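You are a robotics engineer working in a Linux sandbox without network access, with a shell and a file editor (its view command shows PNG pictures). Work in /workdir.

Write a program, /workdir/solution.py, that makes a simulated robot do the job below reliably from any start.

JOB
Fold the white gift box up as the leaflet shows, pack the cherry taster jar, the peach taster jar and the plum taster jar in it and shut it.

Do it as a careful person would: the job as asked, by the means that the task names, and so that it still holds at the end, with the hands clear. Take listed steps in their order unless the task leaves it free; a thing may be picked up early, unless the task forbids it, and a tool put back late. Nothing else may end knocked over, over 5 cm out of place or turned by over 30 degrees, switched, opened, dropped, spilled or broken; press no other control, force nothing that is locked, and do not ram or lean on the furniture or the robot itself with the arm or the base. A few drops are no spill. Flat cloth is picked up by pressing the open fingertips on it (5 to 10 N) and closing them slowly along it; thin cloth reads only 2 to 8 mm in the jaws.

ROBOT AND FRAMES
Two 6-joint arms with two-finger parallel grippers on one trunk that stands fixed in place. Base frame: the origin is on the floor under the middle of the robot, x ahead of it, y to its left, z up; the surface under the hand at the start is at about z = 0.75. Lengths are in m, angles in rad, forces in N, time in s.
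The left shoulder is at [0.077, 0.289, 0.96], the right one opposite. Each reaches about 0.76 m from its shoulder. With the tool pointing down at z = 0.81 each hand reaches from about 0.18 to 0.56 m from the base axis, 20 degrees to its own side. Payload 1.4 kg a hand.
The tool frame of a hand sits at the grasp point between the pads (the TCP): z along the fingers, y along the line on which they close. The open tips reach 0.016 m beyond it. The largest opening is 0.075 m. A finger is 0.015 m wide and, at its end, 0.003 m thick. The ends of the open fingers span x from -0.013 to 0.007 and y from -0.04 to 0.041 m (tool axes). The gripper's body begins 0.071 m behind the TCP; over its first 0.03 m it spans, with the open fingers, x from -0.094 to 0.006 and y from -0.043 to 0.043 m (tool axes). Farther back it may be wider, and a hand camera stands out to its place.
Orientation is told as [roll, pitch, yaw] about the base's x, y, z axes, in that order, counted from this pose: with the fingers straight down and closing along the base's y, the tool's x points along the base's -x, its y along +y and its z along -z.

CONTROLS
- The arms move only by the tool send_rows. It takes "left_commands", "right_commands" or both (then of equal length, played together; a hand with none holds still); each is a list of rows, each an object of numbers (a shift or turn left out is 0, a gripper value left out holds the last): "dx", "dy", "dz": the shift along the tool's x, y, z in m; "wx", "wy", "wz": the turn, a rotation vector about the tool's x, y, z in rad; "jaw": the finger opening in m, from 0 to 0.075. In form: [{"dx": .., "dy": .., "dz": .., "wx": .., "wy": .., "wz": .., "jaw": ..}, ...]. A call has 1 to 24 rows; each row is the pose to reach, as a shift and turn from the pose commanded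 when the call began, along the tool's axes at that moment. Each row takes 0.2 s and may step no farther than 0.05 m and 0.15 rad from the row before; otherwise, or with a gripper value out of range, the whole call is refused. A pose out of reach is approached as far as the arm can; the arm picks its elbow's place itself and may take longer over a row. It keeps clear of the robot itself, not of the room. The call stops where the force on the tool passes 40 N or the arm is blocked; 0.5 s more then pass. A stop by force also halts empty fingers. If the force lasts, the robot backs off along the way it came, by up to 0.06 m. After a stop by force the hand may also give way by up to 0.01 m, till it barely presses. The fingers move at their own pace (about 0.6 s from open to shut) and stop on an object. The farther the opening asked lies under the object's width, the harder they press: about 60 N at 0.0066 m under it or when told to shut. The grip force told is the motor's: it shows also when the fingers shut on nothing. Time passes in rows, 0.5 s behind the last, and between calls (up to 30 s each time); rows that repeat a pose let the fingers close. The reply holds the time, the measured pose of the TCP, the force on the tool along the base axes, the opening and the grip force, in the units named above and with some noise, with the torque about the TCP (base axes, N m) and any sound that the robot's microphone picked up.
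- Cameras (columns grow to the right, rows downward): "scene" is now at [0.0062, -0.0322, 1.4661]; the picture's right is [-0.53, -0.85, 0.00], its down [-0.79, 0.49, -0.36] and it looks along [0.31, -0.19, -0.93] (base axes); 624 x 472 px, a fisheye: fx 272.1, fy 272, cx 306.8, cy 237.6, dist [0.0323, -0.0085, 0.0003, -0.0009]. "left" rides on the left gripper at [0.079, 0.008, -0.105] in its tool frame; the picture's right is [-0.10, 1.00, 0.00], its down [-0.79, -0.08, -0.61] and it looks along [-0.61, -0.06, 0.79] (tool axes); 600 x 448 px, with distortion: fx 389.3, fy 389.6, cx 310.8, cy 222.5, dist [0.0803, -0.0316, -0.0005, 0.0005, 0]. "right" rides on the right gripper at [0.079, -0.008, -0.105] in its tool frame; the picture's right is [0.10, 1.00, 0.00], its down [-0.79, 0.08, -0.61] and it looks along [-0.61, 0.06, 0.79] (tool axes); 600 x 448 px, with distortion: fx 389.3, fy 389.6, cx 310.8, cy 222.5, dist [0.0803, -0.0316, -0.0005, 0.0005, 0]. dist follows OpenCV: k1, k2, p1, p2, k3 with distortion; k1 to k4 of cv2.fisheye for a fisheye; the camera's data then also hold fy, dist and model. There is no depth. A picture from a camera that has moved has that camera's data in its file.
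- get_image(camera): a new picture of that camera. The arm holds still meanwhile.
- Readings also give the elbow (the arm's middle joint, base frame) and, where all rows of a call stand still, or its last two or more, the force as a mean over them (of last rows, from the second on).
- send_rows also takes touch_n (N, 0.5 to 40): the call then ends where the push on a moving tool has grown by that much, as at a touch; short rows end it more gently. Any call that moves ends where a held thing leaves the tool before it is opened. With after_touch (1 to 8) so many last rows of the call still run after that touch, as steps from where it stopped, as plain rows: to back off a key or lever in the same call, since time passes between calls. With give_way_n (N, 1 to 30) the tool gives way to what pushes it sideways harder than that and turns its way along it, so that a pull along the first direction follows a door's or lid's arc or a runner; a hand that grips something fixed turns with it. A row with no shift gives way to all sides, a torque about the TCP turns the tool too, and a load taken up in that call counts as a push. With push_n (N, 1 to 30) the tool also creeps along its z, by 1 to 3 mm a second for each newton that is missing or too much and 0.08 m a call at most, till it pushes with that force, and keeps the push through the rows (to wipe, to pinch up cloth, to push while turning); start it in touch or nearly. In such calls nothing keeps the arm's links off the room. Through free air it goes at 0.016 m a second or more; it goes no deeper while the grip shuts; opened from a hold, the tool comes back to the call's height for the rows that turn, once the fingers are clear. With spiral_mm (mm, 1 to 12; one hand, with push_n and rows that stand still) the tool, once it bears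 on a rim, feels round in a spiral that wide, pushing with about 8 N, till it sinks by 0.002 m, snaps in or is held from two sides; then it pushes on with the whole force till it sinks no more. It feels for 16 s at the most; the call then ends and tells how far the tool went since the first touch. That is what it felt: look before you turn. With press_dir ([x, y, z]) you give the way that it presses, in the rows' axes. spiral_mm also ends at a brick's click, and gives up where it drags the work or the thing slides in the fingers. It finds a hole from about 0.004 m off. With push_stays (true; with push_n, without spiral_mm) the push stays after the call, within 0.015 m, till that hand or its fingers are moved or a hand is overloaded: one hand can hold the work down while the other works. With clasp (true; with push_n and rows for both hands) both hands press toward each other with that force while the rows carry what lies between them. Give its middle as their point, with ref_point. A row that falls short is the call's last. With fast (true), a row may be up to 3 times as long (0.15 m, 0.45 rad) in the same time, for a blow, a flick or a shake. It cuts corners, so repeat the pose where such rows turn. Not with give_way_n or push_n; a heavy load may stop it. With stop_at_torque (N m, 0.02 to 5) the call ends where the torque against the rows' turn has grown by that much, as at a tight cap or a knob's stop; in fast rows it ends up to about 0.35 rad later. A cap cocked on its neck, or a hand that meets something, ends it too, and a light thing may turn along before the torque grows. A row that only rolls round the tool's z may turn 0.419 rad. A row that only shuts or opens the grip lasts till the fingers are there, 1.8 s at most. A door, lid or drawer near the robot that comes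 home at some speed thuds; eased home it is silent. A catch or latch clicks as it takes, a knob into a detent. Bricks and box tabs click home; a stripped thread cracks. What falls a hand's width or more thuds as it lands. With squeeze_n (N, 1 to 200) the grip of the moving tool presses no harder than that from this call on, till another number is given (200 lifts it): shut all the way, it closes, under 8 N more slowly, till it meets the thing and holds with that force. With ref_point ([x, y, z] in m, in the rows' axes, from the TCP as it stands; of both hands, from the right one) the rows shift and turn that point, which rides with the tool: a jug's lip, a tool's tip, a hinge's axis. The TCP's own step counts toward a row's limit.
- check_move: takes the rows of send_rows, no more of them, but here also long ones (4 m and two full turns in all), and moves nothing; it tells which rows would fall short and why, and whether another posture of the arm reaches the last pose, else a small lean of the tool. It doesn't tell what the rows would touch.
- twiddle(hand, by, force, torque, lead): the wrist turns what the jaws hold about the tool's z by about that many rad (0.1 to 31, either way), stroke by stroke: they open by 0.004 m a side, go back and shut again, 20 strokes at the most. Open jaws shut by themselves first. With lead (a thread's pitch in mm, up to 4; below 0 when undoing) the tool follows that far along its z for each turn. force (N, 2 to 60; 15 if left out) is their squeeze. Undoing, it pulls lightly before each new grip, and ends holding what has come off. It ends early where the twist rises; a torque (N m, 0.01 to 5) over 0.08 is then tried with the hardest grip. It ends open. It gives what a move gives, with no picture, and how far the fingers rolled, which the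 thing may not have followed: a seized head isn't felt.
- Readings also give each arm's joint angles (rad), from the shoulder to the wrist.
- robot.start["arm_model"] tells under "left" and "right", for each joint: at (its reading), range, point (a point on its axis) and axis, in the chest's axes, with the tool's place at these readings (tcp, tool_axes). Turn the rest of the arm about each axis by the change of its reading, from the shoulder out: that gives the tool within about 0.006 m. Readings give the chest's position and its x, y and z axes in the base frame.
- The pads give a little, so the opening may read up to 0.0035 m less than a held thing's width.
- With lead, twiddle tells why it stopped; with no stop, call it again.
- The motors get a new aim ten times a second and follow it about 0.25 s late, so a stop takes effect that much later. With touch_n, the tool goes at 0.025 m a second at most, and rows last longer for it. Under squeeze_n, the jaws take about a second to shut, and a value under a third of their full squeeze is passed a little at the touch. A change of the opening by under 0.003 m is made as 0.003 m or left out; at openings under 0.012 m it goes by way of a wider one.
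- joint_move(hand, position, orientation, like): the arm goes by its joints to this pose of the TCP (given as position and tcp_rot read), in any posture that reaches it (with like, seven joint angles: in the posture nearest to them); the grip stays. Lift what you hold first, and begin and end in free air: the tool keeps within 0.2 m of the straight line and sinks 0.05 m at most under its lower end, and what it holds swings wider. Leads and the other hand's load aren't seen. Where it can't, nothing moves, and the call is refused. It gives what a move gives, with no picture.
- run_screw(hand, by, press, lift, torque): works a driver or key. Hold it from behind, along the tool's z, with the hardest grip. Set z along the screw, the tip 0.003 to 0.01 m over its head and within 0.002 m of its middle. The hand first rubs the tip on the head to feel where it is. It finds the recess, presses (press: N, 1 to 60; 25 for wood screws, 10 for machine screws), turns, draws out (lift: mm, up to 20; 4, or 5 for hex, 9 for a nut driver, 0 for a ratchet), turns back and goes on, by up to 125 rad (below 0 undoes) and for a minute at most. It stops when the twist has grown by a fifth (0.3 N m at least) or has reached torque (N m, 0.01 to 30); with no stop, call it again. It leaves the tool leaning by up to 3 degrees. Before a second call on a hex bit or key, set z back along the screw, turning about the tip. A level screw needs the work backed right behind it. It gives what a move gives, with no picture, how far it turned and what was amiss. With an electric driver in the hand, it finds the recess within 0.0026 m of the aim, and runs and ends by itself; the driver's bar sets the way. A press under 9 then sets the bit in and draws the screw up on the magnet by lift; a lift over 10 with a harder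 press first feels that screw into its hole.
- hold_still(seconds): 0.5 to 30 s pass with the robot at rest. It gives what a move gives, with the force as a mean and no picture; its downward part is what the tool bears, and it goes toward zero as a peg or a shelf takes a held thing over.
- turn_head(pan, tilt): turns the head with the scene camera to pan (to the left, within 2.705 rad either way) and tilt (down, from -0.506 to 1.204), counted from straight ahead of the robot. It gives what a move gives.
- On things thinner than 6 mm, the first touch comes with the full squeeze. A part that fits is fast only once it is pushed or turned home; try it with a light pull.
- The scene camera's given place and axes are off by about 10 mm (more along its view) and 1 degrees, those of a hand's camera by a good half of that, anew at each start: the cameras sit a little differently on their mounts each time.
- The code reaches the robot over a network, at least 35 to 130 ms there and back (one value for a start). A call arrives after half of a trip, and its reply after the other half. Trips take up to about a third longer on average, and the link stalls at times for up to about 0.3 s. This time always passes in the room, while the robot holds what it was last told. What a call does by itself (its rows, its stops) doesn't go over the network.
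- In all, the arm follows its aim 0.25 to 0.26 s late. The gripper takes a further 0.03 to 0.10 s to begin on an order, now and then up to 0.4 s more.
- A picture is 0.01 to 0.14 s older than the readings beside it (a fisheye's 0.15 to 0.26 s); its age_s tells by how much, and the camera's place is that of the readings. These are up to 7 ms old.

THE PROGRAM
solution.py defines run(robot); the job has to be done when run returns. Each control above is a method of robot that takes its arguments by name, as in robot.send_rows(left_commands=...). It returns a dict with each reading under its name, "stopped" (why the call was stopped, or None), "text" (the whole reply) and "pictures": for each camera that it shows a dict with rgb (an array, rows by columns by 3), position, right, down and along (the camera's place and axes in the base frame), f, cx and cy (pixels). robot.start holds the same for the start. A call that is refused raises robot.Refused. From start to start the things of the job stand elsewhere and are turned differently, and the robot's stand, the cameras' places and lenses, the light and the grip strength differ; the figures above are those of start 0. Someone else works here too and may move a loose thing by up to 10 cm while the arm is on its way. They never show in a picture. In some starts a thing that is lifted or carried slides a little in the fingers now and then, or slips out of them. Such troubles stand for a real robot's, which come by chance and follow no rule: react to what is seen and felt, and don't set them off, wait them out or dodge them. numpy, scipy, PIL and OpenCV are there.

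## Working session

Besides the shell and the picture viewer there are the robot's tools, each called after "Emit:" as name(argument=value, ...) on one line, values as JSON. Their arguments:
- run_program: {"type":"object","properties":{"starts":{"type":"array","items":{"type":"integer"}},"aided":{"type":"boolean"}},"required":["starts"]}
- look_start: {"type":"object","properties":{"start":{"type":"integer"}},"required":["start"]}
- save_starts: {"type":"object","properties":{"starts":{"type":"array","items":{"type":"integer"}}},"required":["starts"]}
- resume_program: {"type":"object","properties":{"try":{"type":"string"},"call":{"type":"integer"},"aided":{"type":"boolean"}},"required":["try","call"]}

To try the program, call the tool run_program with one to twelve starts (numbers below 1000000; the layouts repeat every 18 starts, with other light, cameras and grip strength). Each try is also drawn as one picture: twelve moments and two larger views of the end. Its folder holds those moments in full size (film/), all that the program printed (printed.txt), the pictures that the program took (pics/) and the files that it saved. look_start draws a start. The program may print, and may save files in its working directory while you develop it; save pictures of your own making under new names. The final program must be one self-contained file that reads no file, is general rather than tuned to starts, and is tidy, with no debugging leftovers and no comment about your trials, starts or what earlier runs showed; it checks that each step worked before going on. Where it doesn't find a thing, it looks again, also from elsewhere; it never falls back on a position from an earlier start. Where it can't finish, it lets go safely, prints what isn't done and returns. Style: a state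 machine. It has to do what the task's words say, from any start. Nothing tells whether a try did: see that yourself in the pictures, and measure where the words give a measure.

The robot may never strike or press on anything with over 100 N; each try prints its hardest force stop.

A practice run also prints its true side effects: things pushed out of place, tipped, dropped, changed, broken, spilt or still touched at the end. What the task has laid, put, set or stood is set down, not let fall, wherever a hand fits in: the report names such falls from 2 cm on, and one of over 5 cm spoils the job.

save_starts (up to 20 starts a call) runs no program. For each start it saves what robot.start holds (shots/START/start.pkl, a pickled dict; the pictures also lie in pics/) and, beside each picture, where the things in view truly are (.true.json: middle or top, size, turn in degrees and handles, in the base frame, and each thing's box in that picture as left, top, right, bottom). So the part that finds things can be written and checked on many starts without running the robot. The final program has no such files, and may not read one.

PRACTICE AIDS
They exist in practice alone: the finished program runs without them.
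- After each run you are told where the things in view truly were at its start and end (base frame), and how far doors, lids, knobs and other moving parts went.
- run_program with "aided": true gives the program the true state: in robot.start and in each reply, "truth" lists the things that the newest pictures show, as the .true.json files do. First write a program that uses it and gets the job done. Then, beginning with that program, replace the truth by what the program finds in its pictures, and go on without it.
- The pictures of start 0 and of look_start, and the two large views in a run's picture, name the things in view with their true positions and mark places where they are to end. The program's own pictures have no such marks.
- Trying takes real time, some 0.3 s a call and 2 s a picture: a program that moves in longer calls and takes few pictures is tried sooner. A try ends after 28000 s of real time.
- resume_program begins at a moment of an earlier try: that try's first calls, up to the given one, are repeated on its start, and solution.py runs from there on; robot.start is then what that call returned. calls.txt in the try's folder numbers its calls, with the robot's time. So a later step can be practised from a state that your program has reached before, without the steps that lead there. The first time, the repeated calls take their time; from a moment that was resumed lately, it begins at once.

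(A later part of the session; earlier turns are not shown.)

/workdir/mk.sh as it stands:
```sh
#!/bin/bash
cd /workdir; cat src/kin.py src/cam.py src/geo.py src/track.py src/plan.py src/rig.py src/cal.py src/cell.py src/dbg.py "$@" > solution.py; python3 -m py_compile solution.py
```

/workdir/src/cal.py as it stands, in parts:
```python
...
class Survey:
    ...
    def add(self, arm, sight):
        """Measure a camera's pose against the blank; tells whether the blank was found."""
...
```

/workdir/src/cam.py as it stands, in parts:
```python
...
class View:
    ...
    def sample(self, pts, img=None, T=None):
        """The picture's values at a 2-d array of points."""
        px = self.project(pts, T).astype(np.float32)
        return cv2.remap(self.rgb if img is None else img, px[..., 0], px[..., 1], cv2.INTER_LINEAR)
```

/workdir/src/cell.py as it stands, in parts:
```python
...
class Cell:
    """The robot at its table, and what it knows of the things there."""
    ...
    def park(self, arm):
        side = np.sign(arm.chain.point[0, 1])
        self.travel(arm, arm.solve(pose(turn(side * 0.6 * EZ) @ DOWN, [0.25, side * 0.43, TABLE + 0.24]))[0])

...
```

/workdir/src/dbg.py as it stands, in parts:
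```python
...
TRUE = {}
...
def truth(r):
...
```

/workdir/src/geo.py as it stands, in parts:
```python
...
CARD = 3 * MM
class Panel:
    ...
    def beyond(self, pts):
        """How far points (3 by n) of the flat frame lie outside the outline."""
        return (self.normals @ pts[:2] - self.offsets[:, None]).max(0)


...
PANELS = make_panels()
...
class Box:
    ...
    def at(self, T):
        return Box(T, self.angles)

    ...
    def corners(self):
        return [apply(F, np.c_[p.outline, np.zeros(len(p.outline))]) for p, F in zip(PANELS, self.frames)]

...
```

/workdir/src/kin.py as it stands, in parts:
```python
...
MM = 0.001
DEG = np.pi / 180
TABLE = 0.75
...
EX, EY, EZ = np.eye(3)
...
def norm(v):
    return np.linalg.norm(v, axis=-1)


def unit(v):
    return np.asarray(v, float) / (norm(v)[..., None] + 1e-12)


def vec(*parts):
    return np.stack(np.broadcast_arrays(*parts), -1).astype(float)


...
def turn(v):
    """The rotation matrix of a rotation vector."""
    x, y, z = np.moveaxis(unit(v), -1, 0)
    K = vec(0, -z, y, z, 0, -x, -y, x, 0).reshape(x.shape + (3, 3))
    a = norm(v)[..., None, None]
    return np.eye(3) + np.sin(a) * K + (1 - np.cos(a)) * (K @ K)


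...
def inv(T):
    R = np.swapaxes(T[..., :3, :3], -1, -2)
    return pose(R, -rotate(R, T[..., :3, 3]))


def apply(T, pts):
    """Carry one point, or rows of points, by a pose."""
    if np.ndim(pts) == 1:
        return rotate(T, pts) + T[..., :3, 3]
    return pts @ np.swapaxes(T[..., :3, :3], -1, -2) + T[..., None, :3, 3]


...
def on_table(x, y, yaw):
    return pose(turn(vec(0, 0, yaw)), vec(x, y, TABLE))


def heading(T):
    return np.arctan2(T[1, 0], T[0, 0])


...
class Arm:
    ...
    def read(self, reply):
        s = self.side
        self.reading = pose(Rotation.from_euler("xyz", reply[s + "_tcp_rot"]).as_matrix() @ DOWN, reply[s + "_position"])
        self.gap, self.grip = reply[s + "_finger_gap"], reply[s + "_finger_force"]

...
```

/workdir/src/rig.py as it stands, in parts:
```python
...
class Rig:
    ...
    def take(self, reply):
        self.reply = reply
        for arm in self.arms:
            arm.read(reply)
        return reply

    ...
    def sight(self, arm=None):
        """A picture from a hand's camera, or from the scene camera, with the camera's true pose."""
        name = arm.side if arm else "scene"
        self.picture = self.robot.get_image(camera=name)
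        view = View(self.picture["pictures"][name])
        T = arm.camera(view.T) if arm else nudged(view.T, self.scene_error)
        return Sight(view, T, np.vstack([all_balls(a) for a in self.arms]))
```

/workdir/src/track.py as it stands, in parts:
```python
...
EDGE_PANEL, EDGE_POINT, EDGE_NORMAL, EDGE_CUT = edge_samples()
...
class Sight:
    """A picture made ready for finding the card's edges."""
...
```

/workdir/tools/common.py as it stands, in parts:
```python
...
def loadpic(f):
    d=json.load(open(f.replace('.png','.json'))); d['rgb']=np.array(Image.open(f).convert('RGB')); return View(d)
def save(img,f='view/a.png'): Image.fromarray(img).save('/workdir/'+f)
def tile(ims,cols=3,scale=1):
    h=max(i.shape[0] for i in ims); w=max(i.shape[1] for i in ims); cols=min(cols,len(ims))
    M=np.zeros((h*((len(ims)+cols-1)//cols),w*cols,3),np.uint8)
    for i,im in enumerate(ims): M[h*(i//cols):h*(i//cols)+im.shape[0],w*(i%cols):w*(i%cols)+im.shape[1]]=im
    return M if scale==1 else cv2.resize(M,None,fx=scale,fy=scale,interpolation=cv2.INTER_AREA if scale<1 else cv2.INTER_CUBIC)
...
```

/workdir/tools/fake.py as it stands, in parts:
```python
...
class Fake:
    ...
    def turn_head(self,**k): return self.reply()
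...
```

```bash
cd /workdir && cat src/rig.py src/cal.py src/cell.py src/dbg.py exp/e13.py
```

```text
# ---------------------------------------------------------------- the robot

class Rig:
    """Moves the arms along paths of true joint angles, and takes pictures."""

    def __init__(self, robot):
        self.robot = robot
        self.arms = [Arm(robot.start, side) for side in ("left", "right")]
        self.scene_error = np.zeros(6)
        self.reply = robot.start

    def other(self, arm):
        return self.arms[arm is self.arms[0]]

    def take(self, reply):
        self.reply = reply
        for arm in self.arms:
            arm.read(reply)
        return reply

    def rows(self, arm, aims, jaws, speed):
        """Poses and jaw openings, one for each row, along straight lines between aims of the joints."""
        keys = np.c_[np.vstack([arm.chain.inverse(arm.aim)[0], aims]), np.r_[arm.jaw, jaws]]
        along = lambda t: np.stack([np.interp(t, np.arange(len(keys)), k) for k in keys.T], -1)
        t = np.linspace(0, len(aims), 16 * len(aims) + 1)
        fine = along(t)
        T = arm.chain.forward(fine[:, :6])[0]
        steps = np.max([norm(np.diff(T[:, :3, 3], axis=0)) / (0.2 * speed),
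                        norm(rotvec(T[1:, :3, :3] @ np.swapaxes(T[:-1, :3, :3], 1, 2))) / min(0.13, 1.2 * speed),
                        np.abs(np.diff(fine[:, :6], axis=0)).max(1) / 0.16, np.abs(np.diff(fine[:, 6])) / 0.02], 0)
        count = np.r_[0, np.cumsum(steps + 1e-6)]
        path = along(np.interp(np.linspace(0, count[-1], int(count[-1]) + 2)[1:], count, t))
        return arm.chain.forward(path[:, :6])[0], path[:, 6]

    def move(self, arm, qs, jaws=None, forces=np.zeros(3), speed=0.18, rest=0, **options):
        """Go through joint angles, leaning on the soft joints so that the fingertips exert the forces."""
        qs = np.atleast_2d(qs)
        jaws = np.broadcast_to(arm.jaw if jaws is None else jaws, len(qs))
        poses, jaws = self.rows(arm, qs - arm.bend(qs) + arm.give(qs, forces), jaws, speed)
        steps = list(zip(poses, jaws)) + [(poses[-1], jaws[-1])] * rest
        for i in range(0, len(steps), 24):
            back, rows = inv(arm.aim), []
            for T, jaw in steps[i:i + 24]:
                D = back @ T
                rows.append(dict(zip(("dx", "dy", "dz", "wx", "wy", "wz"), map(float, np.r_[D[:3, 3], rotvec(D[:3, :3])]))))
                if abs(jaw - arm.jaw) > 4 * MM or (jaw == jaws[-1] and jaw != arm.jaw):
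                    rows[-1]["jaw"] = arm.jaw = float(np.clip(jaw, 0, WIDE))
            self.take(self.robot.send_rows(**{arm.side + "_commands": rows}, **options))
            if self.reply["stopped"]:
                arm.aim = arm.reading
                return False
            arm.aim = T
        return True

    def sight(self, arm=None):
        """A picture from a hand's camera, or from the scene camera, with the camera's true pose."""
        name = arm.side if arm else "scene"
        self.picture = self.robot.get_image(camera=name)
        view = View(self.picture["pictures"][name])
        T = arm.camera(view.T) if arm else nudged(view.T, self.scene_error)
        return Sight(view, T, np.vstack([all_balls(a) for a in self.arms]))


# ---------------------------------------------------------------- calibration against the flat blank

FINGERTIPS = lambda gap: np.array([[5.7 * MM, s * (gap / 2 + 1.8 * MM), 15.1 * MM] for s in (1, -1)])


def find_fingertip(grey, guess):
    """The pixel of a dark finger's point against a brighter ground, or None."""
    u, v = guess.round().astype(int)
    crop = cv2.resize(grey[v - 32:v + 40, u - 40:u + 40], None, fx=4, fy=4, interpolation=cv2.INTER_CUBIC)
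    dark = crop < (np.percentile(crop, 3) + np.percentile(crop, 70)) / 2
    label, stats = cv2.connectedComponentsWithStats(dark.astype(np.uint8))[1:3]
    k = 1 + stats[1:, cv2.CC_STAT_AREA].argmax()
    top = stats[k, cv2.CC_STAT_TOP]
    row = np.flatnonzero(label[min(top + 20, len(label) - 1)] == k)
    if top == 0 or not 30 < len(row) < 75:
        return None
    return np.array([row.mean() + 0.5, top]) / 4 - 0.5 + [u - 40, v - 32]


class Survey:
    """Pictures of the flat blank from both hands, and the arm errors and blank's place that explain them."""

    def __init__(self, arms, box):
        self.arms, self.guess = arms, np.r_[box.T[:2, 3], heading(box.T)]
        self.place = self.guess
        self.shots = {arm: [] for arm in arms}
        self.tips = {}

    @property
    def box(self):
        return Box(on_table(*self.place))

    def add(self, arm, sight):
        """Measure a camera's pose against the blank; tells whether the blank was found."""
        box, fixed = self.box, (np.zeros(6), np.zeros(len(PANELS)))
        wide = len(self.shots[arm]) < 3
        result = fit(box, [sight], *fixed, [np.repeat([0.06, 0.012], 3)], (40, 24, 12, 6, 3) if wide else (16, 8, 4))
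        if result:
            sight.T = result.cameras[0]
            result = fit(box, [sight], *fixed, [np.repeat([0.1, 0.03], 3)], (3, 2))
        if not result or result.share < 0.65 or result.found.sum() < 45:
            return False
        weight = np.linalg.cholesky(np.linalg.inv(result.cov[-6:, -6:] + np.diag(np.repeat([0.0015, 0.0005], 3) ** 2))).T
        self.shots[arm].append((sight.view, inv(box.T) @ result.cameras[0], weight))
        return True

    def add_fingertips(self, arm):
        views = [shot[0] for shot in self.shots[arm]]
        grey = np.max([view.rgb.mean(2) for view in views], 0).astype(np.float32)
        found = [find_fingertip(grey, guess) for guess in views[0].project(FINGERTIPS(arm.gap), arm.mount)]
        if all(px is not None for px in found):
            self.tips[arm] = views[0], FINGERTIPS(arm.gap), np.array(found)

    def misfit(self, x):
        self.place = x[:3]
        parts = [(x[:3] - self.guess) / [0.015, 0.015, 0.03]]
        for arm, error in zip(self.arms, x[3:].reshape(2, -1)):
            arm.error = error
            parts.append((error - Arm.USUAL) / Arm.SPREAD)
            if self.shots[arm]:
                views, relative, weights = zip(*self.shots[arm])
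                seen, told = on_table(*self.place) @ np.array(relative), arm.camera(np.array([view.T for view in views]))
                gaps = np.c_[rotvec(seen[:, :3, :3] @ inv(told)[:, :3, :3]), seen[:, :3, 3] - told[:, :3, 3]]
                parts.append((np.array(weights) @ gaps[:, :, None]).ravel())
            if arm in self.tips:
                view, points, pixels = self.tips[arm]
                parts.append((view.project(points, arm.mount) - pixels).ravel() / 0.5)
        return np.concatenate(parts)

    def solve(self):
        """Update the arms' errors and the blank's place; gives the mean misfit."""
        x = np.r_[self.place, self.arms[0].error, self.arms[1].error]
        scale = np.r_[0.01, 0.01, 0.01, Arm.SPREAD, Arm.SPREAD]
        x = least_squares(self.misfit, x, x_scale=scale, loss="soft_l1", f_scale=2.5, max_nfev=8).x
        return np.abs(self.misfit(x)).mean()


class Trouble(Exception):
    """A step could not be carried out as planned."""


class Cell:
    """The robot at its table, and what it knows of the things there."""

    def __init__(self, robot):
        self.rig = Rig(robot)
        self.arms = self.rig.arms
        self.box = Box(on_table(0.4, 0.15, 0))
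        self.things = []

    @property
    def obstacles(self):
        return ROBOT_BODY + self.things

    def travel(self, arm, goal, jaw=None):
        """Bring an arm to joint angles through free air."""
        jaw = arm.jaw if jaw is None else jaw
        for _ in range(3):
            way = route(arm, goal, max(jaw, arm.gap), self.rig.other(arm), self.box, self.obstacles)
            if way is None:
                raise Trouble("no free way for the %s arm" % arm.side)
            self.rig.move(arm, way, jaw)
            if abs(arm.q - goal).max() < 0.04:
                return
            arm.aim = arm.reading
        raise Trouble("the %s arm is held up" % arm.side)

    def park(self, arm):
        side = np.sign(arm.chain.point[0, 1])
        self.travel(arm, arm.solve(pose(turn(side * 0.6 * EZ) @ DOWN, [0.25, side * 0.43, TABLE + 0.24]))[0])

    def calibrate(self):
        survey = Survey(self.arms, self.box)
        for arm in self.arms:
            target = apply(self.box.T, RANDOM.uniform([-0.1, -0.03, 0], [0.1, 0.12, 0], (5000, 3)))
            q = viewpoints(arm, target, (0.24, 0.33), len(target))
            q = q[Posture(arm, q, WIDE).room(self.box.local(), self.box.seat(), self.obstacles).min(1) > 4]
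            chosen = [q[norm(q - np.median(q, 0)).argmin()]]
            while len(chosen) < 14:
                chosen.append(q[norm((q[:, None] - chosen) * [2, 2, 2, 1, 1, 0.7]).min(1).argmax()])
            for goal in chosen:
                self.travel(arm, goal, WIDE)
                if survey.add(arm, self.rig.sight(arm)) and len(survey.shots[arm]) in (1, 3):
                    survey.solve()
                if len(survey.shots[arm]) == 9:
                    break
            if len(survey.shots[arm]) < 5:
                raise Trouble("the %s camera doesn't find the blank" % arm.side)
            survey.solve()
            survey.add_fingertips(arm)
            self.park(arm)
        misfit = survey.solve()
        self.box = survey.box
        return survey, misfit


np.set_printoptions(precision=3, suppress=True, linewidth=220)
SHORT = {'front wall': 'front', 'back wall': 'back', 'lid': 'lid', 'tuck flap': 'tuck'}
for _s, _l in (('left', -1), ('right', 1)):
    for _a, _b in (('front ear', 'front ear'), ('back ear', 'back ear'), ('outer wall', 'outer'), ('wall top', 'top'), ('inner wall', 'inner'), ('lid wing', 'wing')):
        SHORT[_s + ' ' + _a] = (_b, _l)
TRUE = {}


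def short(name):
    if isinstance(name, str):
        return {'front': 'F', 'back': 'B', 'lid': 'L', 'tuck': 'TK'}.get(name, name)
    return 'lr'[name[1] > 0] + {'front ear': 'fe', 'back ear': 'be', 'outer': 'O', 'top': 'T', 'inner': 'I', 'wing': 'W'}[name[0]]


def truth(r):
    cur = {}
    tr = r.get('truth') or []
    for t in (tr['things'] if isinstance(tr, dict) else tr):
        n = t['name'].replace('white gift box', '').strip()
        cur[SHORT.get(n, n or 'box')] = t
    TRUE.update(cur)
    return cur


def true_box():
    b = TRUE['box']
    return Box(on_table(b['centre'][0], b['centre'][1], b['yaw'] * DEG), [TRUE.get(p.name, {'now': 0})['now'] * DEG for p in PANELS])


def state_text(r):
    cur = truth(r)
    b = cur.get('box')
    s = ' '.join('%s=%d' % (short(k), round(cur[k]['now'])) for k in SHORT.values() if k in cur and abs(cur[k]['now']) > 1.4)
    return s + (' box(%.3f %.3f %.3f y%d t%d)' % (*b['centre'], b['yaw'], b['tilt']) if b else '')


def box_text(box):
    s = ' '.join('%s=%d' % (short(p.name), round(box[p.name])) for p in PANELS[1:] if abs(box[p.name]) > 1.4)
    return s + ' box(%.3f %.3f %.3f y%d t%d)' % (*box.T[:3, 3], round(heading(box.T) / DEG), round(np.arccos(min(box.T[2, 2], 1)) / DEG))


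def note(rig, tag, arm=None, B=None):
    r = rig.reply
    s = ''
    if arm is not None:
        Bi = np.eye(4) if B is None else inv(B)
        s = '%s tip %s push %s gap %.1f' % (arm.side[0], np.round(apply(Bi @ arm.tool, TIP) * 1000).astype(int), np.round(Bi[:3, :3] @ arm.push(), 1), arm.gap * 1000)
    extra = [l for l in r['text'].split('\n') if l and not l.startswith(('stops so', 'left_', 'right_', 'clock', 'chest', 'head', 'left joints', 'right joints'))]
    print('%5.1f %s %s | %s %s' % (r['clock'], tag, s, state_text(r), ' '.join(extra)[:200]))
def run(robot):
    import pickle,time
    c=Cell(robot); rig=c.rig; L,R=c.arms
    truth(robot.start)
    rig.take(robot.turn_head(pan=0.15,tilt=1.2))
    for a in (R,L): c.park(a)
    s=rig.sight(); truth(rig.picture)
    c.box=true_box(); t=TRUE['taster jar tray']
    c.things=[Slab(*t['centre'][:2],t['yaw']*DEG,0.12,0.26,0.045),Slab(0.72,0.2,0,0.2,0.8,0.3)]
    c.box=Box(nudged(c.box.T,np.r_[0,0,0.015,0.008,-0.008,0]))
    survey,misfit=c.calibrate()
    print('misfit %.2f'%misfit,box_text(c.box),[len(v) for v in survey.shots.values()],len(survey.tips),'cpu %.0f'%time.process_time())
    pickle.dump(dict(errors=[a.error for a in c.arms],place=survey.place,scene=s.view.__dict__,balls=s.hidden),open('cal.pkl','wb'))
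```

```bash
cd /workdir && cat tools/common.py tools/fake.py tools/t5.py tools/montage.py last.sh; ls runs; ls shots/0 shots/0/pics; cat shots/0/pics/000_scene.true.json | head -c 3000
```

```text
import sys,pickle,json,glob,os
for _f in ('kin','cam','geo','track','plan','rig','cal','cell','dbg'): exec(open(f'/workdir/src/{_f}.py').read())
np.set_printoptions(precision=3,suppress=True,linewidth=200)
def start(s): return pickle.load(open(f'/workdir/shots/{s}/start.pkl','rb'))
from PIL import Image
def loadpic(f):
    d=json.load(open(f.replace('.png','.json'))); d['rgb']=np.array(Image.open(f).convert('RGB')); return View(d)
def save(img,f='view/a.png'): Image.fromarray(img).save('/workdir/'+f)
def tile(ims,cols=3,scale=1):
    h=max(i.shape[0] for i in ims); w=max(i.shape[1] for i in ims); cols=min(cols,len(ims))
    M=np.zeros((h*((len(ims)+cols-1)//cols),w*cols,3),np.uint8)
    for i,im in enumerate(ims): M[h*(i//cols):h*(i//cols)+im.shape[0],w*(i%cols):w*(i%cols)+im.shape[1]]=im
    return M if scale==1 else cv2.resize(M,None,fx=scale,fy=scale,interpolation=cv2.INTER_AREA if scale<1 else cv2.INTER_CUBIC)
def overlay(v,box,T,im=None,col=(0,255,0),text=''):
    im=v.rgb.copy() if im is None else im
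    k,X=visible_edges(box,v,T)[:2]
    if len(k):
        for p in v.project(X,T): cv2.circle(im,(int(round(p[0]*4)),int(round(p[1]*4))),4,col,-1,cv2.LINE_AA,2)
    cv2.putText(im,text,(3,14),0,0.5,(255,255,0),1)
    return im
# kinematic stand-in for the robot: follows rows exactly, no pictures
class Refused(Exception): pass
class Fake:
    Refused=Refused
    def __init__(self,s):
        self.start=start(s); self.T={k:Arm(self.start,k).reading for k in ('left','right')}; self.gap={'left':0.075,'right':0.075}; self.clock=0; self.calls=0
    def reply(self):
        r=dict(stopped=None,text='',clock=self.clock); self.calls+=1
        for k,T in self.T.items():
            r.update({k+'_tcp_rot':Rotation.from_matrix(T[:3,:3]@DOWN).as_euler('xyz'),k+'_position':T[:3,3],k+'_finger_gap':self.gap[k],k+'_finger_force':0})
        return r
    def send_rows(self,left_commands=None,right_commands=None,**o):
        for k,rows in (('left',left_commands),('right',right_commands)):
            if rows:
                assert len(rows)<=24; prev=np.eye(4)
                for w in rows:
                    D=pose(turn([w['wx'],w['wy'],w['wz']]),[w['dx'],w['dy'],w['dz']]); d=difference(D,prev); prev=D
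                    assert norm(d[:3])<=0.15 and norm(d[3:])<=0.05,d
                    self.gap[k]=w.get('jaw',self.gap[k])
                self.T[k]=self.T[k]@D; self.clock+=0.2*len(rows)+0.5
        return self.reply()
    def turn_head(self,**k): return self.reply()
    def hold_still(self,seconds): self.clock+=seconds; return self.reply()
exec(open('/workdir/tools/common.py').read())
fs=[sorted(glob.glob(d+'/pics/*_scene.png'))[1] for d in sorted(glob.glob('runs/02[02]_start*'))]
print(fs)
xs=np.arange(0.95,0.1,-0.004); ys=np.arange(0.7,-0.55,-0.004)
G=vec(xs[:,None],ys[None],TABLE); ims=[]
for f in fs[:6]+fs[-1:]:
    v=loadpic(f); w=v.sample(G).astype(np.float32)+1
    c=np.log(w[...,0]/w[...,2]); h=np.log(w[...,1]/w[...,2])/np.maximum(c,0.05)
    ims+= [w.astype(np.uint8), cv2.applyColorMap(np.clip(c/1.6*255,0,255).astype(np.uint8),cv2.COLORMAP_TURBO)[...,::-1]]
save(tile(ims,4))
import sys
from PIL import Image, ImageDraw
def montage(files,out,cols=3,scale=1.0,rot=0,crop=None):
    ims=[]
    for f in files:
        im=Image.open(f).convert('RGB')
        if crop: im=im.crop(crop)
        if rot: im=im.rotate(rot)
        if scale!=1: im=im.resize((int(im.width*scale),int(im.height*scale)),Image.LANCZOS)
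        ImageDraw.Draw(im).text((3,3),f.split('/')[-1],fill=(0,255,0))
        ims.append(im)
    w=max(i.width for i in ims);h=max(i.height for i in ims)
    cols=min(cols,len(ims)); rows=(len(ims)+cols-1)//cols
    M=Image.new('RGB',(w*cols,h*rows))
    for i,im in enumerate(ims): M.paste(im,(w*(i%cols),h*(i//cols)))
    M.save(out)
if __name__=='__main__':
    import argparse
    a=argparse.ArgumentParser(); a.add_argument('files',nargs='+'); a.add_argument('-o',default='view/a.png'); a.add_argument('-c',type=int,default=3); a.add_argument('-s',type=float,default=1); a.add_argument('-r',type=int,default=0); a.add_argument('--crop',type=int,nargs=4)
    a=a.parse_args(); montage(a.files,a.o,a.c,a.s,a.r,a.crop)
#!/bin/bash
ls -d /workdir/runs/* | tail -${1:-1}
002_start1
003_start1
004_start16
005_start16
006_start16
007_start14
008_start10
009_start14
010_start1
011_start1
012_start1
013_start1
014_start15
015_start14
016_start14
017_start15
018_start15
019_start15
020_start1
020_start14
020_start15
020_start2
021_start15
022_start2
022_start7
022_start8
shots/0:
pics
start.pkl

shots/0/pics:
000_left.json
000_left.png
000_left.true.json
000_right.json
000_right.png
000_right.true.json
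000_scene.json
000_scene.png
000_scene.true.json
{"time_s": 0.0, "things": [{"name": "white gift box", "centre": [0.439, 0.144, 0.751], "size": [0.186, 0.103, 0.003], "yaw": 48.0, "tilt": 0, "foot_top_z": [0.75, 0.753], "box": [144, 225, 206, 269]}, {"name": "cherry taster jar", "centre": [0.357, -0.165, 0.773], "size": [0.042, 0.042, 0.038], "yaw": -96.0, "tilt": 0, "foot_top_z": [0.754, 0.792], "box": [268, 202, 284, 221]}, {"name": "white gift box inside", "top": [0.437, 0.146, 0.753], "size": [0.142, 0.076], "yaw": 48.0}, {"name": "peach taster jar", "centre": [0.437, -0.173, 0.773], "size": [0.042, 0.042, 0.038], "yaw": -96.0, "tilt": 0, "foot_top_z": [0.754, 0.792], "box": [257, 182, 273, 200]}, {"name": "plum taster jar", "centre": [0.517, -0.181, 0.773], "size": [0.042, 0.042, 0.038], "yaw": -96.0, "tilt": 0, "foot_top_z": [0.754, 0.792], "box": [248, 166, 260, 180]}, {"name": "white gift box left back ear", "centre": [0.304, 0.114, 0.751], "handles": [[0.296, 0.099, 0.751]], "moves": "turns", "axis": [-0.74, 0.67, 0.0], "pivot": [0.318, 0.132, 0.751], "now": 0.0, "shut_open": [90.0, 0.0], "box": [188, 269, 209, 291]}, {"name": "white gift box left outer wall", "centre": [0.357, 0.051, 0.751], "moves": "turns", "axis": [-0.74, 0.67, 0.0], "pivot": [0.377, 0.074, 0.751], "now": -0.0, "shut_open": [90.0, 0.0], "box": [195, 234, 226, 273]}, {"name": "white gift box left lid wing", "centre": [0.249, 0.175, 0.751], "handles": [[0.227, 0.165, 0.751]], "moves": "turns", "axis": [-0.74, 0.67, 0.0], "pivot": [0.265, 0.19, 0.751], "now": 0.0, "shut_open": [90.0, 0.0], "box": [175, 289, 199, 323]}, {"name": "taster jar tray", "centre": [0.437, -0.173, 0.755], "size": [0.12, 0.26, 0.011], "yaw": -96.0, "tilt": 0, "foot_top_z": [0.75, 0.761], "box": [234, 156, 302, 238]}, {"name":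 "white gift box left wall top", "centre": [0.334, 0.026, 0.751], "moves": "turns", "axis": [-0.74, 0.67, 0.0], "pivot": [0.336, 0.029, 0.751], "now": -0.0, "shut_open": [90.0, 0.0], "box": [215, 239, 227, 272]}, {"name": "white gift box back wall", "centre": [0.378, 0.199, 0.751], "moves": "turns", "axis": [0.67, 0.74, 0.0], "pivot": [0.401, 0.178, 0.751], "now": -0.0, "shut_open": [90.0, 0.0], "box": [142, 257, 195, 290]}, {"name": "white gift box left inner wall", "centre": [0.312, 0.002, 0.751], "handles": [[0.297, -0.015, 0.751]], "moves": "turns", "axis": [-0.74, 0.67, 0.0], "pivot": [0.332, 0.024, 0.751], "now": -0.0, "shut_open": [90.0, 0.0], "box": [217, 239, 247, 276]}, {"name": "white gift box lid", "centre": [0.319, 0.252, 0.751], "moves": "turns", "axis": [0.67, 0.74, 0.0], "pivot": [0.356, 0.219, 0.751], "now": -0.0, "shut_open": [90.0, 0.0], "box": [127, 276, 189, 325]}, {"name": "white gift box left front ear", "centre": [0.424, 0.006, 0.751], "handles": [[0.41, -0.004, 0.751]], "moves": "turns", "axis": [-0.74, 0.67, 0.0], "pivot": [0.441, 0.021, 0.751], "now": -0.0, "shut_open": [90.0, 0.0], "box": [205, 217, 224, 236]}, {"name": "white gift box front wall", "centre": [0.5, 0.089, 0.751], "moves": "turns",
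```

View /workdir/view/a.png

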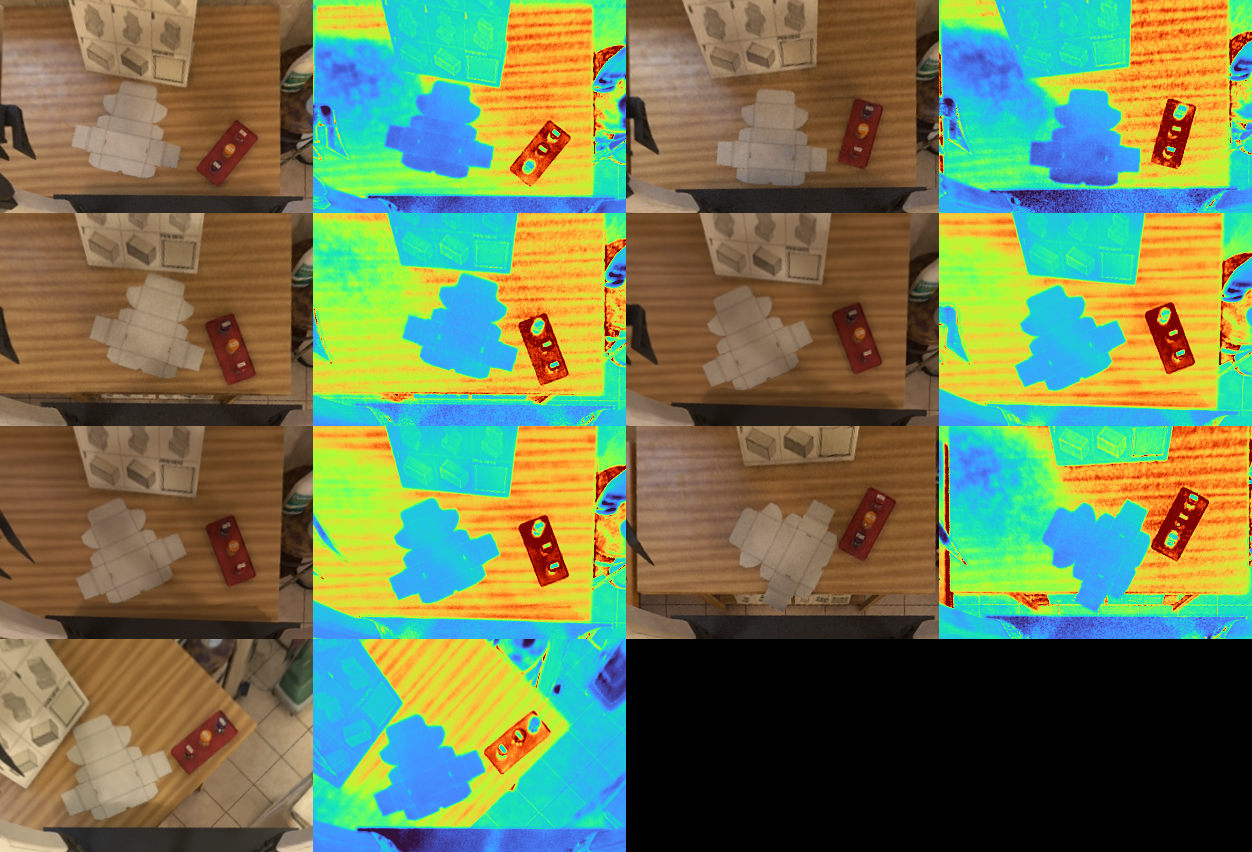

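View /workdir/start0/pics/000_scene.png

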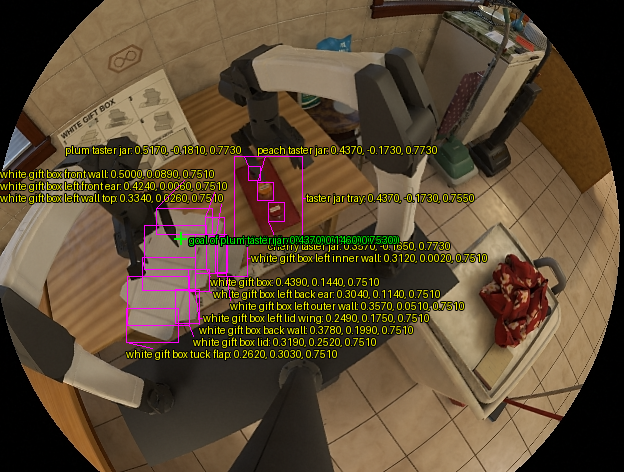

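```bash
cd /workdir && python3 - <<'E'
import json,glob
names={}
for s in range(18):
    for f in sorted(glob.glob(f'shots/{s}/pics/*.true.json')):
        for t in json.load(open(f))['things']:
            if 'gift box' not in t['name'] and 'taster' not in t['name']:
                names.setdefault((s,t['name']),t)
for k,t in names.items(): print(k,{a:b for a,b in t.items() if a not in('name','box')})
E
cat runs/022_start8/calls.txt | head -12; ls runs/022_start8
```

```text
1 1.4 s turn_head
2 3.1 s send_rows
3 5.5 s send_rows
4 5.6 s get_image
calls.txt
film
film.png
pics
printed.txt
solution.py
```

```bash
cd /workdir && python3 - <<'E'
import json,glob
names={}
for s in range(18):
    for f in sorted(glob.glob(f'shots/{s}/pics/*.true.json')):
        for t in json.load(open(f))['things']:
            if 'leaflet' in t['name'] or 'tray' in t['name']:
                names.setdefault((s,t['name']),t)
for k,t in names.items(): print(k,t['centre'],t['size'],t['yaw'],t.get('tilt'),t.get('foot_top_z'))
E
cat > exp/e14.py <<'E'
def run(robot):
    c=Cell(robot); rig=c.rig; L,R=c.arms
    rig.take(robot.turn_head(pan=0.15,tilt=1.2))
    for a in (R,L): c.park(a)
    s=rig.sight(); truth(rig.picture)
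    print({k:(t['centre'],t['size'],t['yaw'],t['tilt']) for k,t in TRUE.items() if 'leaf' in str(k)})
E
./mk.sh exp/e14.py
```

```text
(0, 'taster jar tray') [0.437, -0.173, 0.755] [0.12, 0.26, 0.011] -96.0 0 [0.75, 0.761]
(1, 'taster jar tray') [0.359, -0.202, 0.755] [0.12, 0.26, 0.011] 51.0 0 [0.75, 0.761]
(4, 'taster jar tray') [0.408, -0.261, 0.755] [0.12, 0.26, 0.011] 154.0 0 [0.75, 0.761]
(6, 'taster jar tray') [0.414, -0.293, 0.755] [0.12, 0.26, 0.011] -104.0 0 [0.75, 0.761]
(11, 'taster jar tray') [0.423, -0.134, 0.755] [0.12, 0.26, 0.011] 85.0 0 [0.75, 0.761]
(12, 'taster jar tray') [0.385, -0.156, 0.755] [0.12, 0.26, 0.011] -83.0 0 [0.75, 0.761]
(13, 'taster jar tray') [0.293, -0.257, 0.755] [0.12, 0.26, 0.011] -27.0 0 [0.75, 0.761]
(14, 'taster jar tray') [0.401, -0.243, 0.755] [0.12, 0.26, 0.011] -106.0 0 [0.75, 0.761]
(15, 'taster jar tray') [0.4, -0.225, 0.755] [0.12, 0.26, 0.011] -69.0 0 [0.75, 0.761]
(17, 'taster jar tray') [0.411, -0.145, 0.755] [0.12, 0.26, 0.011] -104.0 0 [0.75, 0.761]
```

Emit:
run_program(starts=[0,6,9], aided=true)

```text
start 0: the program ran to its end; ended at 6 s after 4 calls; force stops 0; side effects: none; picture: runs/023_start0/film.png
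truly, at the start (base frame, m): white gift box middle [0.439, 0.144, 0.751], turned 48.0 degrees; cherry taster jar middle [0.357, -0.165, 0.773], turned -96.0 degrees; white gift box inside top [0.437, 0.146, 0.753], turned 48.0 degrees; peach taster jar middle [0.437, -0.173, 0.773], turned -96.0 degrees; plum taster jar middle [0.517, -0.181, 0.773], turned -96.0 degrees; white gift box left back ear middle [0.304, 0.114, 0.751], turned to 0.0 degrees (shut 90.0, open 0.0); white gift box left outer wall middle [0.357, 0.051, 0.751], turned to -0.0 degrees (shut 90.0, open 0.0); white gift box left lid wing middle [0.249, 0.175, 0.751], turned to 0.0 degrees (shut 90.0, open 0.0); taster jar tray middle [0.437, -0.173, 0.755], turned -96.0 degrees; white gift box left wall top middle [0.334, 0.026, 0.751], turned to -0.0 degrees (shut 90.0, open 0.0); white gift box back wall middle [0.378, 0.199, 0.751], turned to -0.0 degrees (shut 90.0, open 0.0); white gift box left inner wall middle [0.312, 0.002, 0.751], turned to -0.0 degrees (shut 90.0, open 0.0); white gift box lid middle [0.319, 0.252, 0.751], turned to -0.0 degrees (shut 90.0, open 0.0); white gift box left front ear middle [0.424, 0.006, 0.751], turned to -0.0 degrees (shut 90.0, open 0.0); white gift box front wall middle [0.5, 0.089, 0.751], turned to 0.0 degrees (shut 90.0, open 0.0); white gift box tuck flap middle [0.262, 0.303, 0.751], turned to -0.0 degrees (shut 90.0, open 0.0)
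truly, at the end (base frame, m): white gift box middle [0.439, 0.144, 0.751], turned 48.0 degrees; cherry taster jar middle [0.357, -0.165, 0.773], turned -96.0 degrees; white gift box inside top [0.437, 0.146, 0.753], turned 48.0 degrees; peach taster jar middle [0.437, -0.173, 0.773], turned -96.0 degrees; plum taster jar middle [0.517, -0.181, 0.773], turned -96.0 degrees; white gift box tuck flap middle [0.262, 0.303, 0.751], turned to -0.0 degrees (shut 90.0, open 0.0); white gift box right lid wing middle [0.388, 0.33, 0.751], turned to 0.0 degrees (shut 90.0, open 0.0); white gift box lid middle [0.319, 0.252, 0.751], turned to -0.0 degrees (shut 90.0, open 0.0); white gift box right back ear middle [0.455, 0.281, 0.751], turned to 0.0 degrees (shut 90.0, open 0.0); white gift box left lid wing middle [0.249, 0.175, 0.751], turned to 0.0 degrees (shut 90.0, open 0.0); white gift box back wall middle [0.378, 0.199, 0.751], turned to -0.0 degrees (shut 90.0, open 0.0); taster jar tray middle [0.437, -0.173, 0.755], turned -96.0 degrees; white gift box left back ear middle [0.304, 0.114, 0.751], turned to 0.0 degrees (shut 90.0, open 0.0); white gift box right outer wall middle [0.522, 0.236, 0.751], turned to -0.0 degrees (shut 90.0, open 0.0); white gift box right wall top middle [0.545, 0.261, 0.751], turned to -0.0 degrees (shut 90.0, open 0.0); white gift box right inner wall middle [0.567, 0.286, 0.751], turned to -0.0 degrees (shut 90.0, open 0.0)
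truly, parts that move: white gift box left back ear turns from 90 (shut) to 0 (open) degrees: 0 at the start, 0 to 0 on the way, 0 at the end; white gift box left outer wall turns from 90 (shut) to 0 (open) degrees: -0 at the start, -0 to -0 on the way, -0 at the end; white gift box left lid wing turns from 90 (shut) to 0 (open) degrees: 0 at the start, 0 to 0 on the way, 0 at the end; white gift box left wall top turns from 90 (shut) to 0 (open) degrees: -0 at the start, -0 to -0 on the way, -0 at the end; white gift box back wall turns from 90 (shut) to 0 (open) degrees: -0 at the start, -0 to -0 on the way, -0 at the end; white gift box left inner wall turns from 90 (shut) to 0 (open) degrees: -0 at the start, -0 to -0 on the way, -0 at the end; white gift box lid turns from 90 (shut) to 0 (open) degrees: -0 at the start, -0 to -0 on the way, -0 at the end; white gift box left front ear turns from 90 (shut) to 0 (open) degrees: -0 at the start, -0 to -0 on the way, -0 at the end
{}

start 6: the program ran to its end; ended at 6 s after 4 calls; force stops 0; side effects: none; picture: runs/023_start6/film.png
truly, at the start (base frame, m): white gift box middle [0.406, 0.162, 0.751], turned -138.0 degrees; cherry taster jar middle [0.336, -0.274, 0.773], turned -104.0 degrees; white gift box inside top [0.408, 0.159, 0.753], turned -138.0 degrees; peach taster jar middle [0.414, -0.293, 0.773], turned -104.0 degrees; plum taster jar middle [0.491, -0.312, 0.773], turned -104.0 degrees; taster jar tray middle [0.414, -0.293, 0.755], turned -104.0 degrees; white gift box right inner wall middle [0.264, 0.034, 0.751], turned to -0.0 degrees (shut 90.0, open 0.0); white gift box right wall top middle [0.288, 0.056, 0.751], turned to -0.0 degrees (shut 90.0, open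 0.0); white gift box right outer wall middle [0.314, 0.079, 0.751], turned to -0.0 degrees (shut 90.0, open 0.0); white gift box right front ear middle [0.268, 0.146, 0.751], turned to -0.0 degrees (shut 90.0, open 0.0); white gift box right back ear middle [0.376, 0.027, 0.751], turned to 0.0 degrees (shut 90.0, open 0.0); white gift box right lid wing middle [0.437, -0.029, 0.751], turned to 0.0 degrees (shut 90.0, open 0.0); white gift box front wall middle [0.351, 0.223, 0.751], turned to 0.0 degrees (shut 90.0, open 0.0); white gift box back wall middle [0.461, 0.101, 0.751], turned to -0.0 degrees (shut 90.0, open 0.0); white gift box lid middle [0.515, 0.041, 0.751], turned to -0.0 degrees (shut 90.0, open 0.0); white gift box left front ear middle [0.435, 0.297, 0.751], turned to -0.0 degrees (shut 90.0, open 0.0)
truly, at the end (base frame, m): white gift box middle [0.406, 0.162, 0.751], turned -138.0 degrees; cherry taster jar middle [0.336, -0.274, 0.773], turned -104.0 degrees; white gift box inside top [0.408, 0.159, 0.753], turned -138.0 degrees; peach taster jar middle [0.414, -0.293, 0.773], turned -104.0 degrees; plum taster jar middle [0.491, -0.312, 0.773], turned -104.0 degrees; taster jar tray middle [0.414, -0.293, 0.755], turned -104.0 degrees; white gift box left front ear middle [0.435, 0.297, 0.751], turned to -0.0 degrees (shut 90.0, open 0.0); white gift box front wall middle [0.351, 0.223, 0.751], turned to 0.0 degrees (shut 90.0, open 0.0); white gift box right front ear middle [0.268, 0.146, 0.751], turned to -0.0 degrees (shut 90.0, open 0.0); white gift box left outer wall middle [0.498, 0.245, 0.751], turned to -0.0 degrees (shut 90.0, open 0.0); white gift box left wall top middle [0.523, 0.268, 0.751], turned to -0.0 degrees (shut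 90.0, open 0.0); white gift box left inner wall middle [0.547, 0.29, 0.751], turned to -0.0 degrees (shut 90.0, open 0.0); white gift box right outer wall middle [0.314, 0.079, 0.751], turned to -0.0 degrees (shut 90.0, open 0.0); white gift box right wall top middle [0.288, 0.056, 0.751], turned to -0.0 degrees (shut 90.0, open 0.0)
truly, parts that move: white gift box right inner wall turns from 90 (shut) to 0 (open) degrees: -0 at the start, -0 to -0 on the way, -0 at the end; white gift box right wall top turns from 90 (shut) to 0 (open) degrees: -0 at the start, -0 to -0 on the way, -0 at the end; white gift box right outer wall turns from 90 (shut) to 0 (open) degrees: -0 at the start, -0 to -0 on the way, -0 at the end; white gift box right front ear turns from 90 (shut) to 0 (open) degrees: -0 at the start, -0 to -0 on the way, -0 at the end; white gift box right back ear turns from 90 (shut) to 0 (open) degrees: 0 at the start, 0 to 0 on the way, 0 at the end; white gift box right lid wing turns from 90 (shut) to 0 (open) degrees: 0 at the start, 0 to 0 on the way, 0 at the end; white gift box front wall turns from 90 (shut) to 0 (open) degrees: 0 at the start, 0 to 0 on the way, 0 at the end; white gift box back wall turns from 90 (shut) to 0 (open) degrees: -0 at the start, -0 to -0 on the way, -0 at the end
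{}

start 9: the program ran to its end; ended at 5 s after 4 calls; force stops 0; side effects: none; picture: runs/023_start9/film.png
truly, at the start (base frame, m): white gift box middle [0.397, 0.162, 0.751], turned -102.0 degrees; cherry taster jar middle [0.484, -0.069, 0.773], turned -125.0 degrees; white gift box inside top [0.401, 0.161, 0.753], turned -102.0 degrees; peach taster jar middle [0.549, -0.116, 0.773], turned -125.0 degrees; plum taster jar middle [0.614, -0.162, 0.773], turned -125.0 degrees; white gift box front wall middle [0.317, 0.179, 0.751], turned to 0.0 degrees (shut 90.0, open 0.0); white gift box right front ear middle [0.295, 0.069, 0.751], turned to -0.0 degrees (shut 90.0, open 0.0); white gift box right outer wall middle [0.371, 0.041, 0.751], turned to -0.0 degrees (shut 90.0, open 0.0); white gift box right wall top middle [0.364, 0.008, 0.751], turned to -0.0 degrees (shut 90.0, open 0.0); white gift box left front ear middle [0.341, 0.289, 0.751], turned to -0.0 degrees (shut 90.0, open 0.0); white gift box back wall middle [0.477, 0.145, 0.751], turned to -0.0 degrees (shut 90.0, open 0.0); white gift box right inner wall middle [0.358, -0.025, 0.751], turned to -0.0 degrees (shut 90.0, open 0.0); white gift box right back ear middle [0.453, 0.036, 0.751], turned to 0.0 degrees (shut 90.0, open 0.0); white gift box left outer wall middle [0.422, 0.284, 0.751], turned to -0.0 degrees (shut 90.0, open 0.0); white gift box left wall top middle [0.429, 0.317, 0.751], turned to -0.0 degrees (shut 90.0, open 0.0); white gift box left back ear middle [0.499, 0.256, 0.751], turned to 0.0 degrees (shut 90.0, open 0.0)
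truly, at the end (base frame, m): white gift box middle [0.397, 0.162, 0.751], turned -102.0 degrees; cherry taster jar middle [0.484, -0.069, 0.773], turned -125.0 degrees; white gift box inside top [0.401, 0.161, 0.753], turned -102.0 degrees; peach taster jar middle [0.549, -0.116, 0.773], turned -125.0 degrees; plum taster jar middle [0.614, -0.162, 0.773], turned -125.0 degrees; white gift box left front ear middle [0.341, 0.289, 0.751], turned to -0.0 degrees (shut 90.0, open 0.0); white gift box left inner wall middle [0.436, 0.349, 0.751], turned to -0.0 degrees (shut 90.0, open 0.0); white gift box left wall top middle [0.429, 0.317, 0.751], turned to -0.0 degrees (shut 90.0, open 0.0); white gift box left outer wall middle [0.422, 0.284, 0.751], turned to -0.0 degrees (shut 90.0, open 0.0); white gift box front wall middle [0.317, 0.179, 0.751], turned to 0.0 degrees (shut 90.0, open 0.0); white gift box left back ear middle [0.499, 0.256, 0.751], turned to 0.0 degrees (shut 90.0, open 0.0); gift box leaflet middle [0.654, 0.417, 0.883], turned -41.0 degrees; white gift box right front ear middle [0.295, 0.069, 0.751], turned to -0.0 degrees (shut 90.0, open 0.0); white gift box back wall middle [0.477, 0.145, 0.751], turned to -0.0 degrees (shut 90.0, open 0.0)
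truly, parts that move: white gift box front wall turns from 90 (shut) to 0 (open) degrees: 0 at the start, 0 to 0 on the way, 0 at the end; white gift box right front ear turns from 90 (shut) to 0 (open) degrees: -0 at the start, -0 to -0 on the way, -0 at the end; white gift box right outer wall turns from 90 (shut) to 0 (open) degrees: -0 at the start, -0 to -0 on the way, -0 at the end; white gift box right wall top turns from 90 (shut) to 0 (open) degrees: -0 at the start, -0 to -0 on the way, -0 at the end; white gift box left front ear turns from 90 (shut) to 0 (open) degrees: -0 at the start, -0 to -0 on the way, -0 at the end; white gift box back wall turns from 90 (shut) to 0 (open) degrees: -0 at the start, -0 to -0 on the way, -0 at the end; white gift box right inner wall turns from 90 (shut) to 0 (open) degrees: -0 at the start, -0 to -0 on the way, -0 at the end; white gift box right back ear turns from 90 (shut) to 0 (open) degrees: 0 at the start, 0 to 0 on the way, 0 at the end
{'gift box leaflet': ([0.654, 0.417, 0.883], [0.42, 0.193, 0.265], -41.0, 0)}
```

```bash
cd /workdir && cat > src/find.py <<'E'


# ---------------------------------------------------------------- finding things from above

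def path_samples(corners, step=5 * MM):
    """Points along an anticlockwise path, and its outward normals."""
    points, normals = [], []
    for a, b in zip(np.array(corners[:-1], float), np.array(corners[1:], float)):
        t = np.arange(step / 2, norm(b - a), step) / norm(b - a)
        points += list(a + t[:, None] * (b - a))
        normals += [unit([b[1] - a[1], a[0] - b[0]])] * len(t)
    return np.array(points), np.array(normals)


def blank_outline():
    beside = np.c_[EDGE_POINT + 4 * MM * EDGE_NORMAL].T
    free = np.min([p.beyond(beside) for p in PANELS], 0) > 0
    return EDGE_POINT[free], EDGE_NORMAL[free]


TRAY = np.array([120, 260, 11]) * MM
LEAFLET = np.array([420, 200, 270]) * MM
BLANK_OUTLINE = blank_outline()
TRAY_OUTLINE = path_samples(TRAY[:2] / 2 * [(-1, -1), (1, -1), (1, 1), (-1, 1), (-1, -1)])
LEAFLET_FOOT = path_samples([(0.08, 0.23), (0, 0.21), (0, -0.21), (0.08, -0.23)])
TABLE_CORNER = path_samples([(0, 0.9), (0, 0), (0.55, 0)], 10 * MM)


class Plan:
    """A picture laid out on a level, as if seen from straight above."""
    STEP = 4 * MM
    XS, YS = np.arange(0.05, 1.0, STEP), np.arange(-0.7, 0.8, STEP)

    def __init__(self, sight, height):
        grid = vec(self.XS[:, None], self.YS, TABLE + height)
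        self.red, self.green, self.blue = np.log(np.moveaxis(sight.view.sample(grid, T=sight.T), -1, 0) + np.float32(8))
        self.clear = sight.view.sample(grid, 1 - sight.hidden, sight.T)

    def match(self, feature, contrast, outline, yaws, blur=1.0, allowed=None):
        """The best place of an outline within which a feature is higher than outside, and the share that fits."""
        smooth = cv2.GaussianBlur(feature, (0, 0), blur)
        slope = np.array(np.gradient(smooth)) * 2.5 * blur
        slope *= self.clear / np.maximum(np.hypot(*slope), contrast)
        size = 2 * int(norm(outline[0]).max() / self.STEP) + 5
        best = -1, None
        for yaw in yaws:
            points, normals = (v @ turn(yaw * EZ)[:2, :2].T for v in outline)
            kernels = np.zeros((size, size, 2), np.float32)
            np.add.at(kernels, tuple((points / self.STEP + size // 2).round().astype(int).T), -normals / len(points))
            score = sum(cv2.filter2D(slope[i], -1, kernels[..., i], borderType=cv2.BORDER_CONSTANT) for i in (0, 1))
            if allowed is not None:
                score *= allowed
            i, j = np.unravel_index(score.argmax(), score.shape)
            if score[i, j] > best[0]:
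                best = score[i, j], on_table(self.XS[i], self.YS[j], yaw)
        return best


def find_blank(sight):
    plan = Plan(sight, CARD)
    return plan.match(plan.blue, 0.15, BLANK_OUTLINE, np.arange(-180, 180, 2.5) * DEG, 1.3)


def find_tray(sight):
    plan = Plan(sight, TRAY[2])
    return plan.match(plan.red - plan.green, 0.25, TRAY_OUTLINE, np.arange(-90, 90, 2.5) * DEG)


def find_table(sight):
    """The table's near right corner; the table lies along its x and y."""
    plan = Plan(sight, 0)
    return plan.match(plan.red - plan.blue, 0.25, TABLE_CORNER, np.arange(-70, 30, 1) * DEG, 2)


def find_leaflet(sight, table):
    """The middle of the leaflet's foot; the leaflet leans along its x."""
    plan = Plan(sight, 0)
    depth = apply(inv(table), vec(plan.XS[:, None], plan.YS, TABLE))[..., 0]
    return plan.match(plan.blue, 0.25, LEAFLET_FOOT, heading(table) + np.arange(-25, 26, 1.5) * DEG, 1.3, (depth > 0.25) & (depth < 0.65))
E
sed -i "s/'track','plan'/'track','find','plan'/" tools/common.py; sed -i 's#src/track.py#src/track.py src/find.py#' mk.sh
cat > tools/t6.py <<'E'
exec(open('/workdir/tools/common.py').read())
import time
fs=[sorted(glob.glob(d+'/pics/*_scene.png'))[1] for d in sorted(glob.glob('runs/02[023]_start*'))]
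ims=[]
for f in fs:
    t0=time.time()
    v=loadpic(f); s=Sight(v,v.T,np.zeros((0,4)))
    b=find_blank(s); t=find_tray(s); c=find_table(s); l=find_leaflet(s,c[1])
    print(f[5:17],' '.join('%.2f (%.3f %.3f %d)'%(r[0],*r[1][:2,3],heading(r[1])/DEG) for r in (b,t,c,l)),'%.1fs'%(time.time()-t0))
    im=v.sample(vec(Plan.XS[:,None],Plan.YS,TABLE)).copy()
    for r,o in zip((b,t,c,l),(BLANK_OUTLINE,TRAY_OUTLINE,TABLE_CORNER,LEAFLET_FOOT)):
        P=apply(r[1],np.c_[o[0],o[0][:,0]*0])
        for p in P: cv2.circle(im,(int(round((p[1]-Plan.YS[0])/Plan.STEP)),int(round((p[0]-Plan.XS[0])/Plan.STEP))),0,(0,255,0))
    ims.append(im[::-1,::-1])
save(tile(ims,4))
E
python3 tools/t6.py
```

```text
020_start1/p 0.86 (0.358 0.196 -102) 0.95 (0.334 -0.204 52) 0.91 (0.158 -0.424 0) 0.86 (0.638 0.164 -10) 5.8s
020_start14/ 0.93 (0.326 0.116 -92) 0.98 (0.410 -0.232 74) 0.90 (0.194 -0.468 0) 0.84 (0.662 0.152 6) 5.6s
020_start15/ 0.94 (0.430 0.112 -107) 0.98 (0.402 -0.216 -69) 0.78 (0.182 -0.468 0) 0.94 (0.726 0.132 -3) 6.1s
020_start2/p 0.93 (0.390 0.176 -64) 0.98 (0.446 -0.220 -69) 0.89 (0.154 -0.416 -2) 0.99 (0.682 0.132 -3) 5.8s
022_start2/p 0.93 (0.390 0.176 -64) 0.98 (0.446 -0.220 -69) 0.88 (0.154 -0.416 -2) 0.99 (0.686 0.136 -3) 5.9s
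022_start7/p 0.89 (0.430 0.016 -27) 0.86 (0.554 -0.260 62) 0.82 (0.186 -0.540 0) 0.97 (0.802 0.008 2) 5.5s
022_start8/p 0.93 (0.374 0.236 -67) 0.97 (0.530 -0.116 39) 0.67 (0.194 -0.252 0) 0.41 (0.450 0.780 -24) 5.7s
023_start0/p 0.92 (0.418 0.160 47) 0.98 (0.414 -0.164 84) 0.86 (0.162 -0.472 0) 0.99 (0.734 0.164 1) 5.7s
023_start6/p 0.87 (0.414 0.176 -137) 0.97 (0.410 -0.280 74) 0.83 (0.178 -0.504 -1) 0.98 (0.738 0.016 -17) 6.3s
023_start9/p 0.92 (0.382 0.148 -102) 0.95 (0.534 -0.124 54) 0.65 (0.174 -0.408 0) 0.50 (0.518 0.640 -24) 6.5s
```

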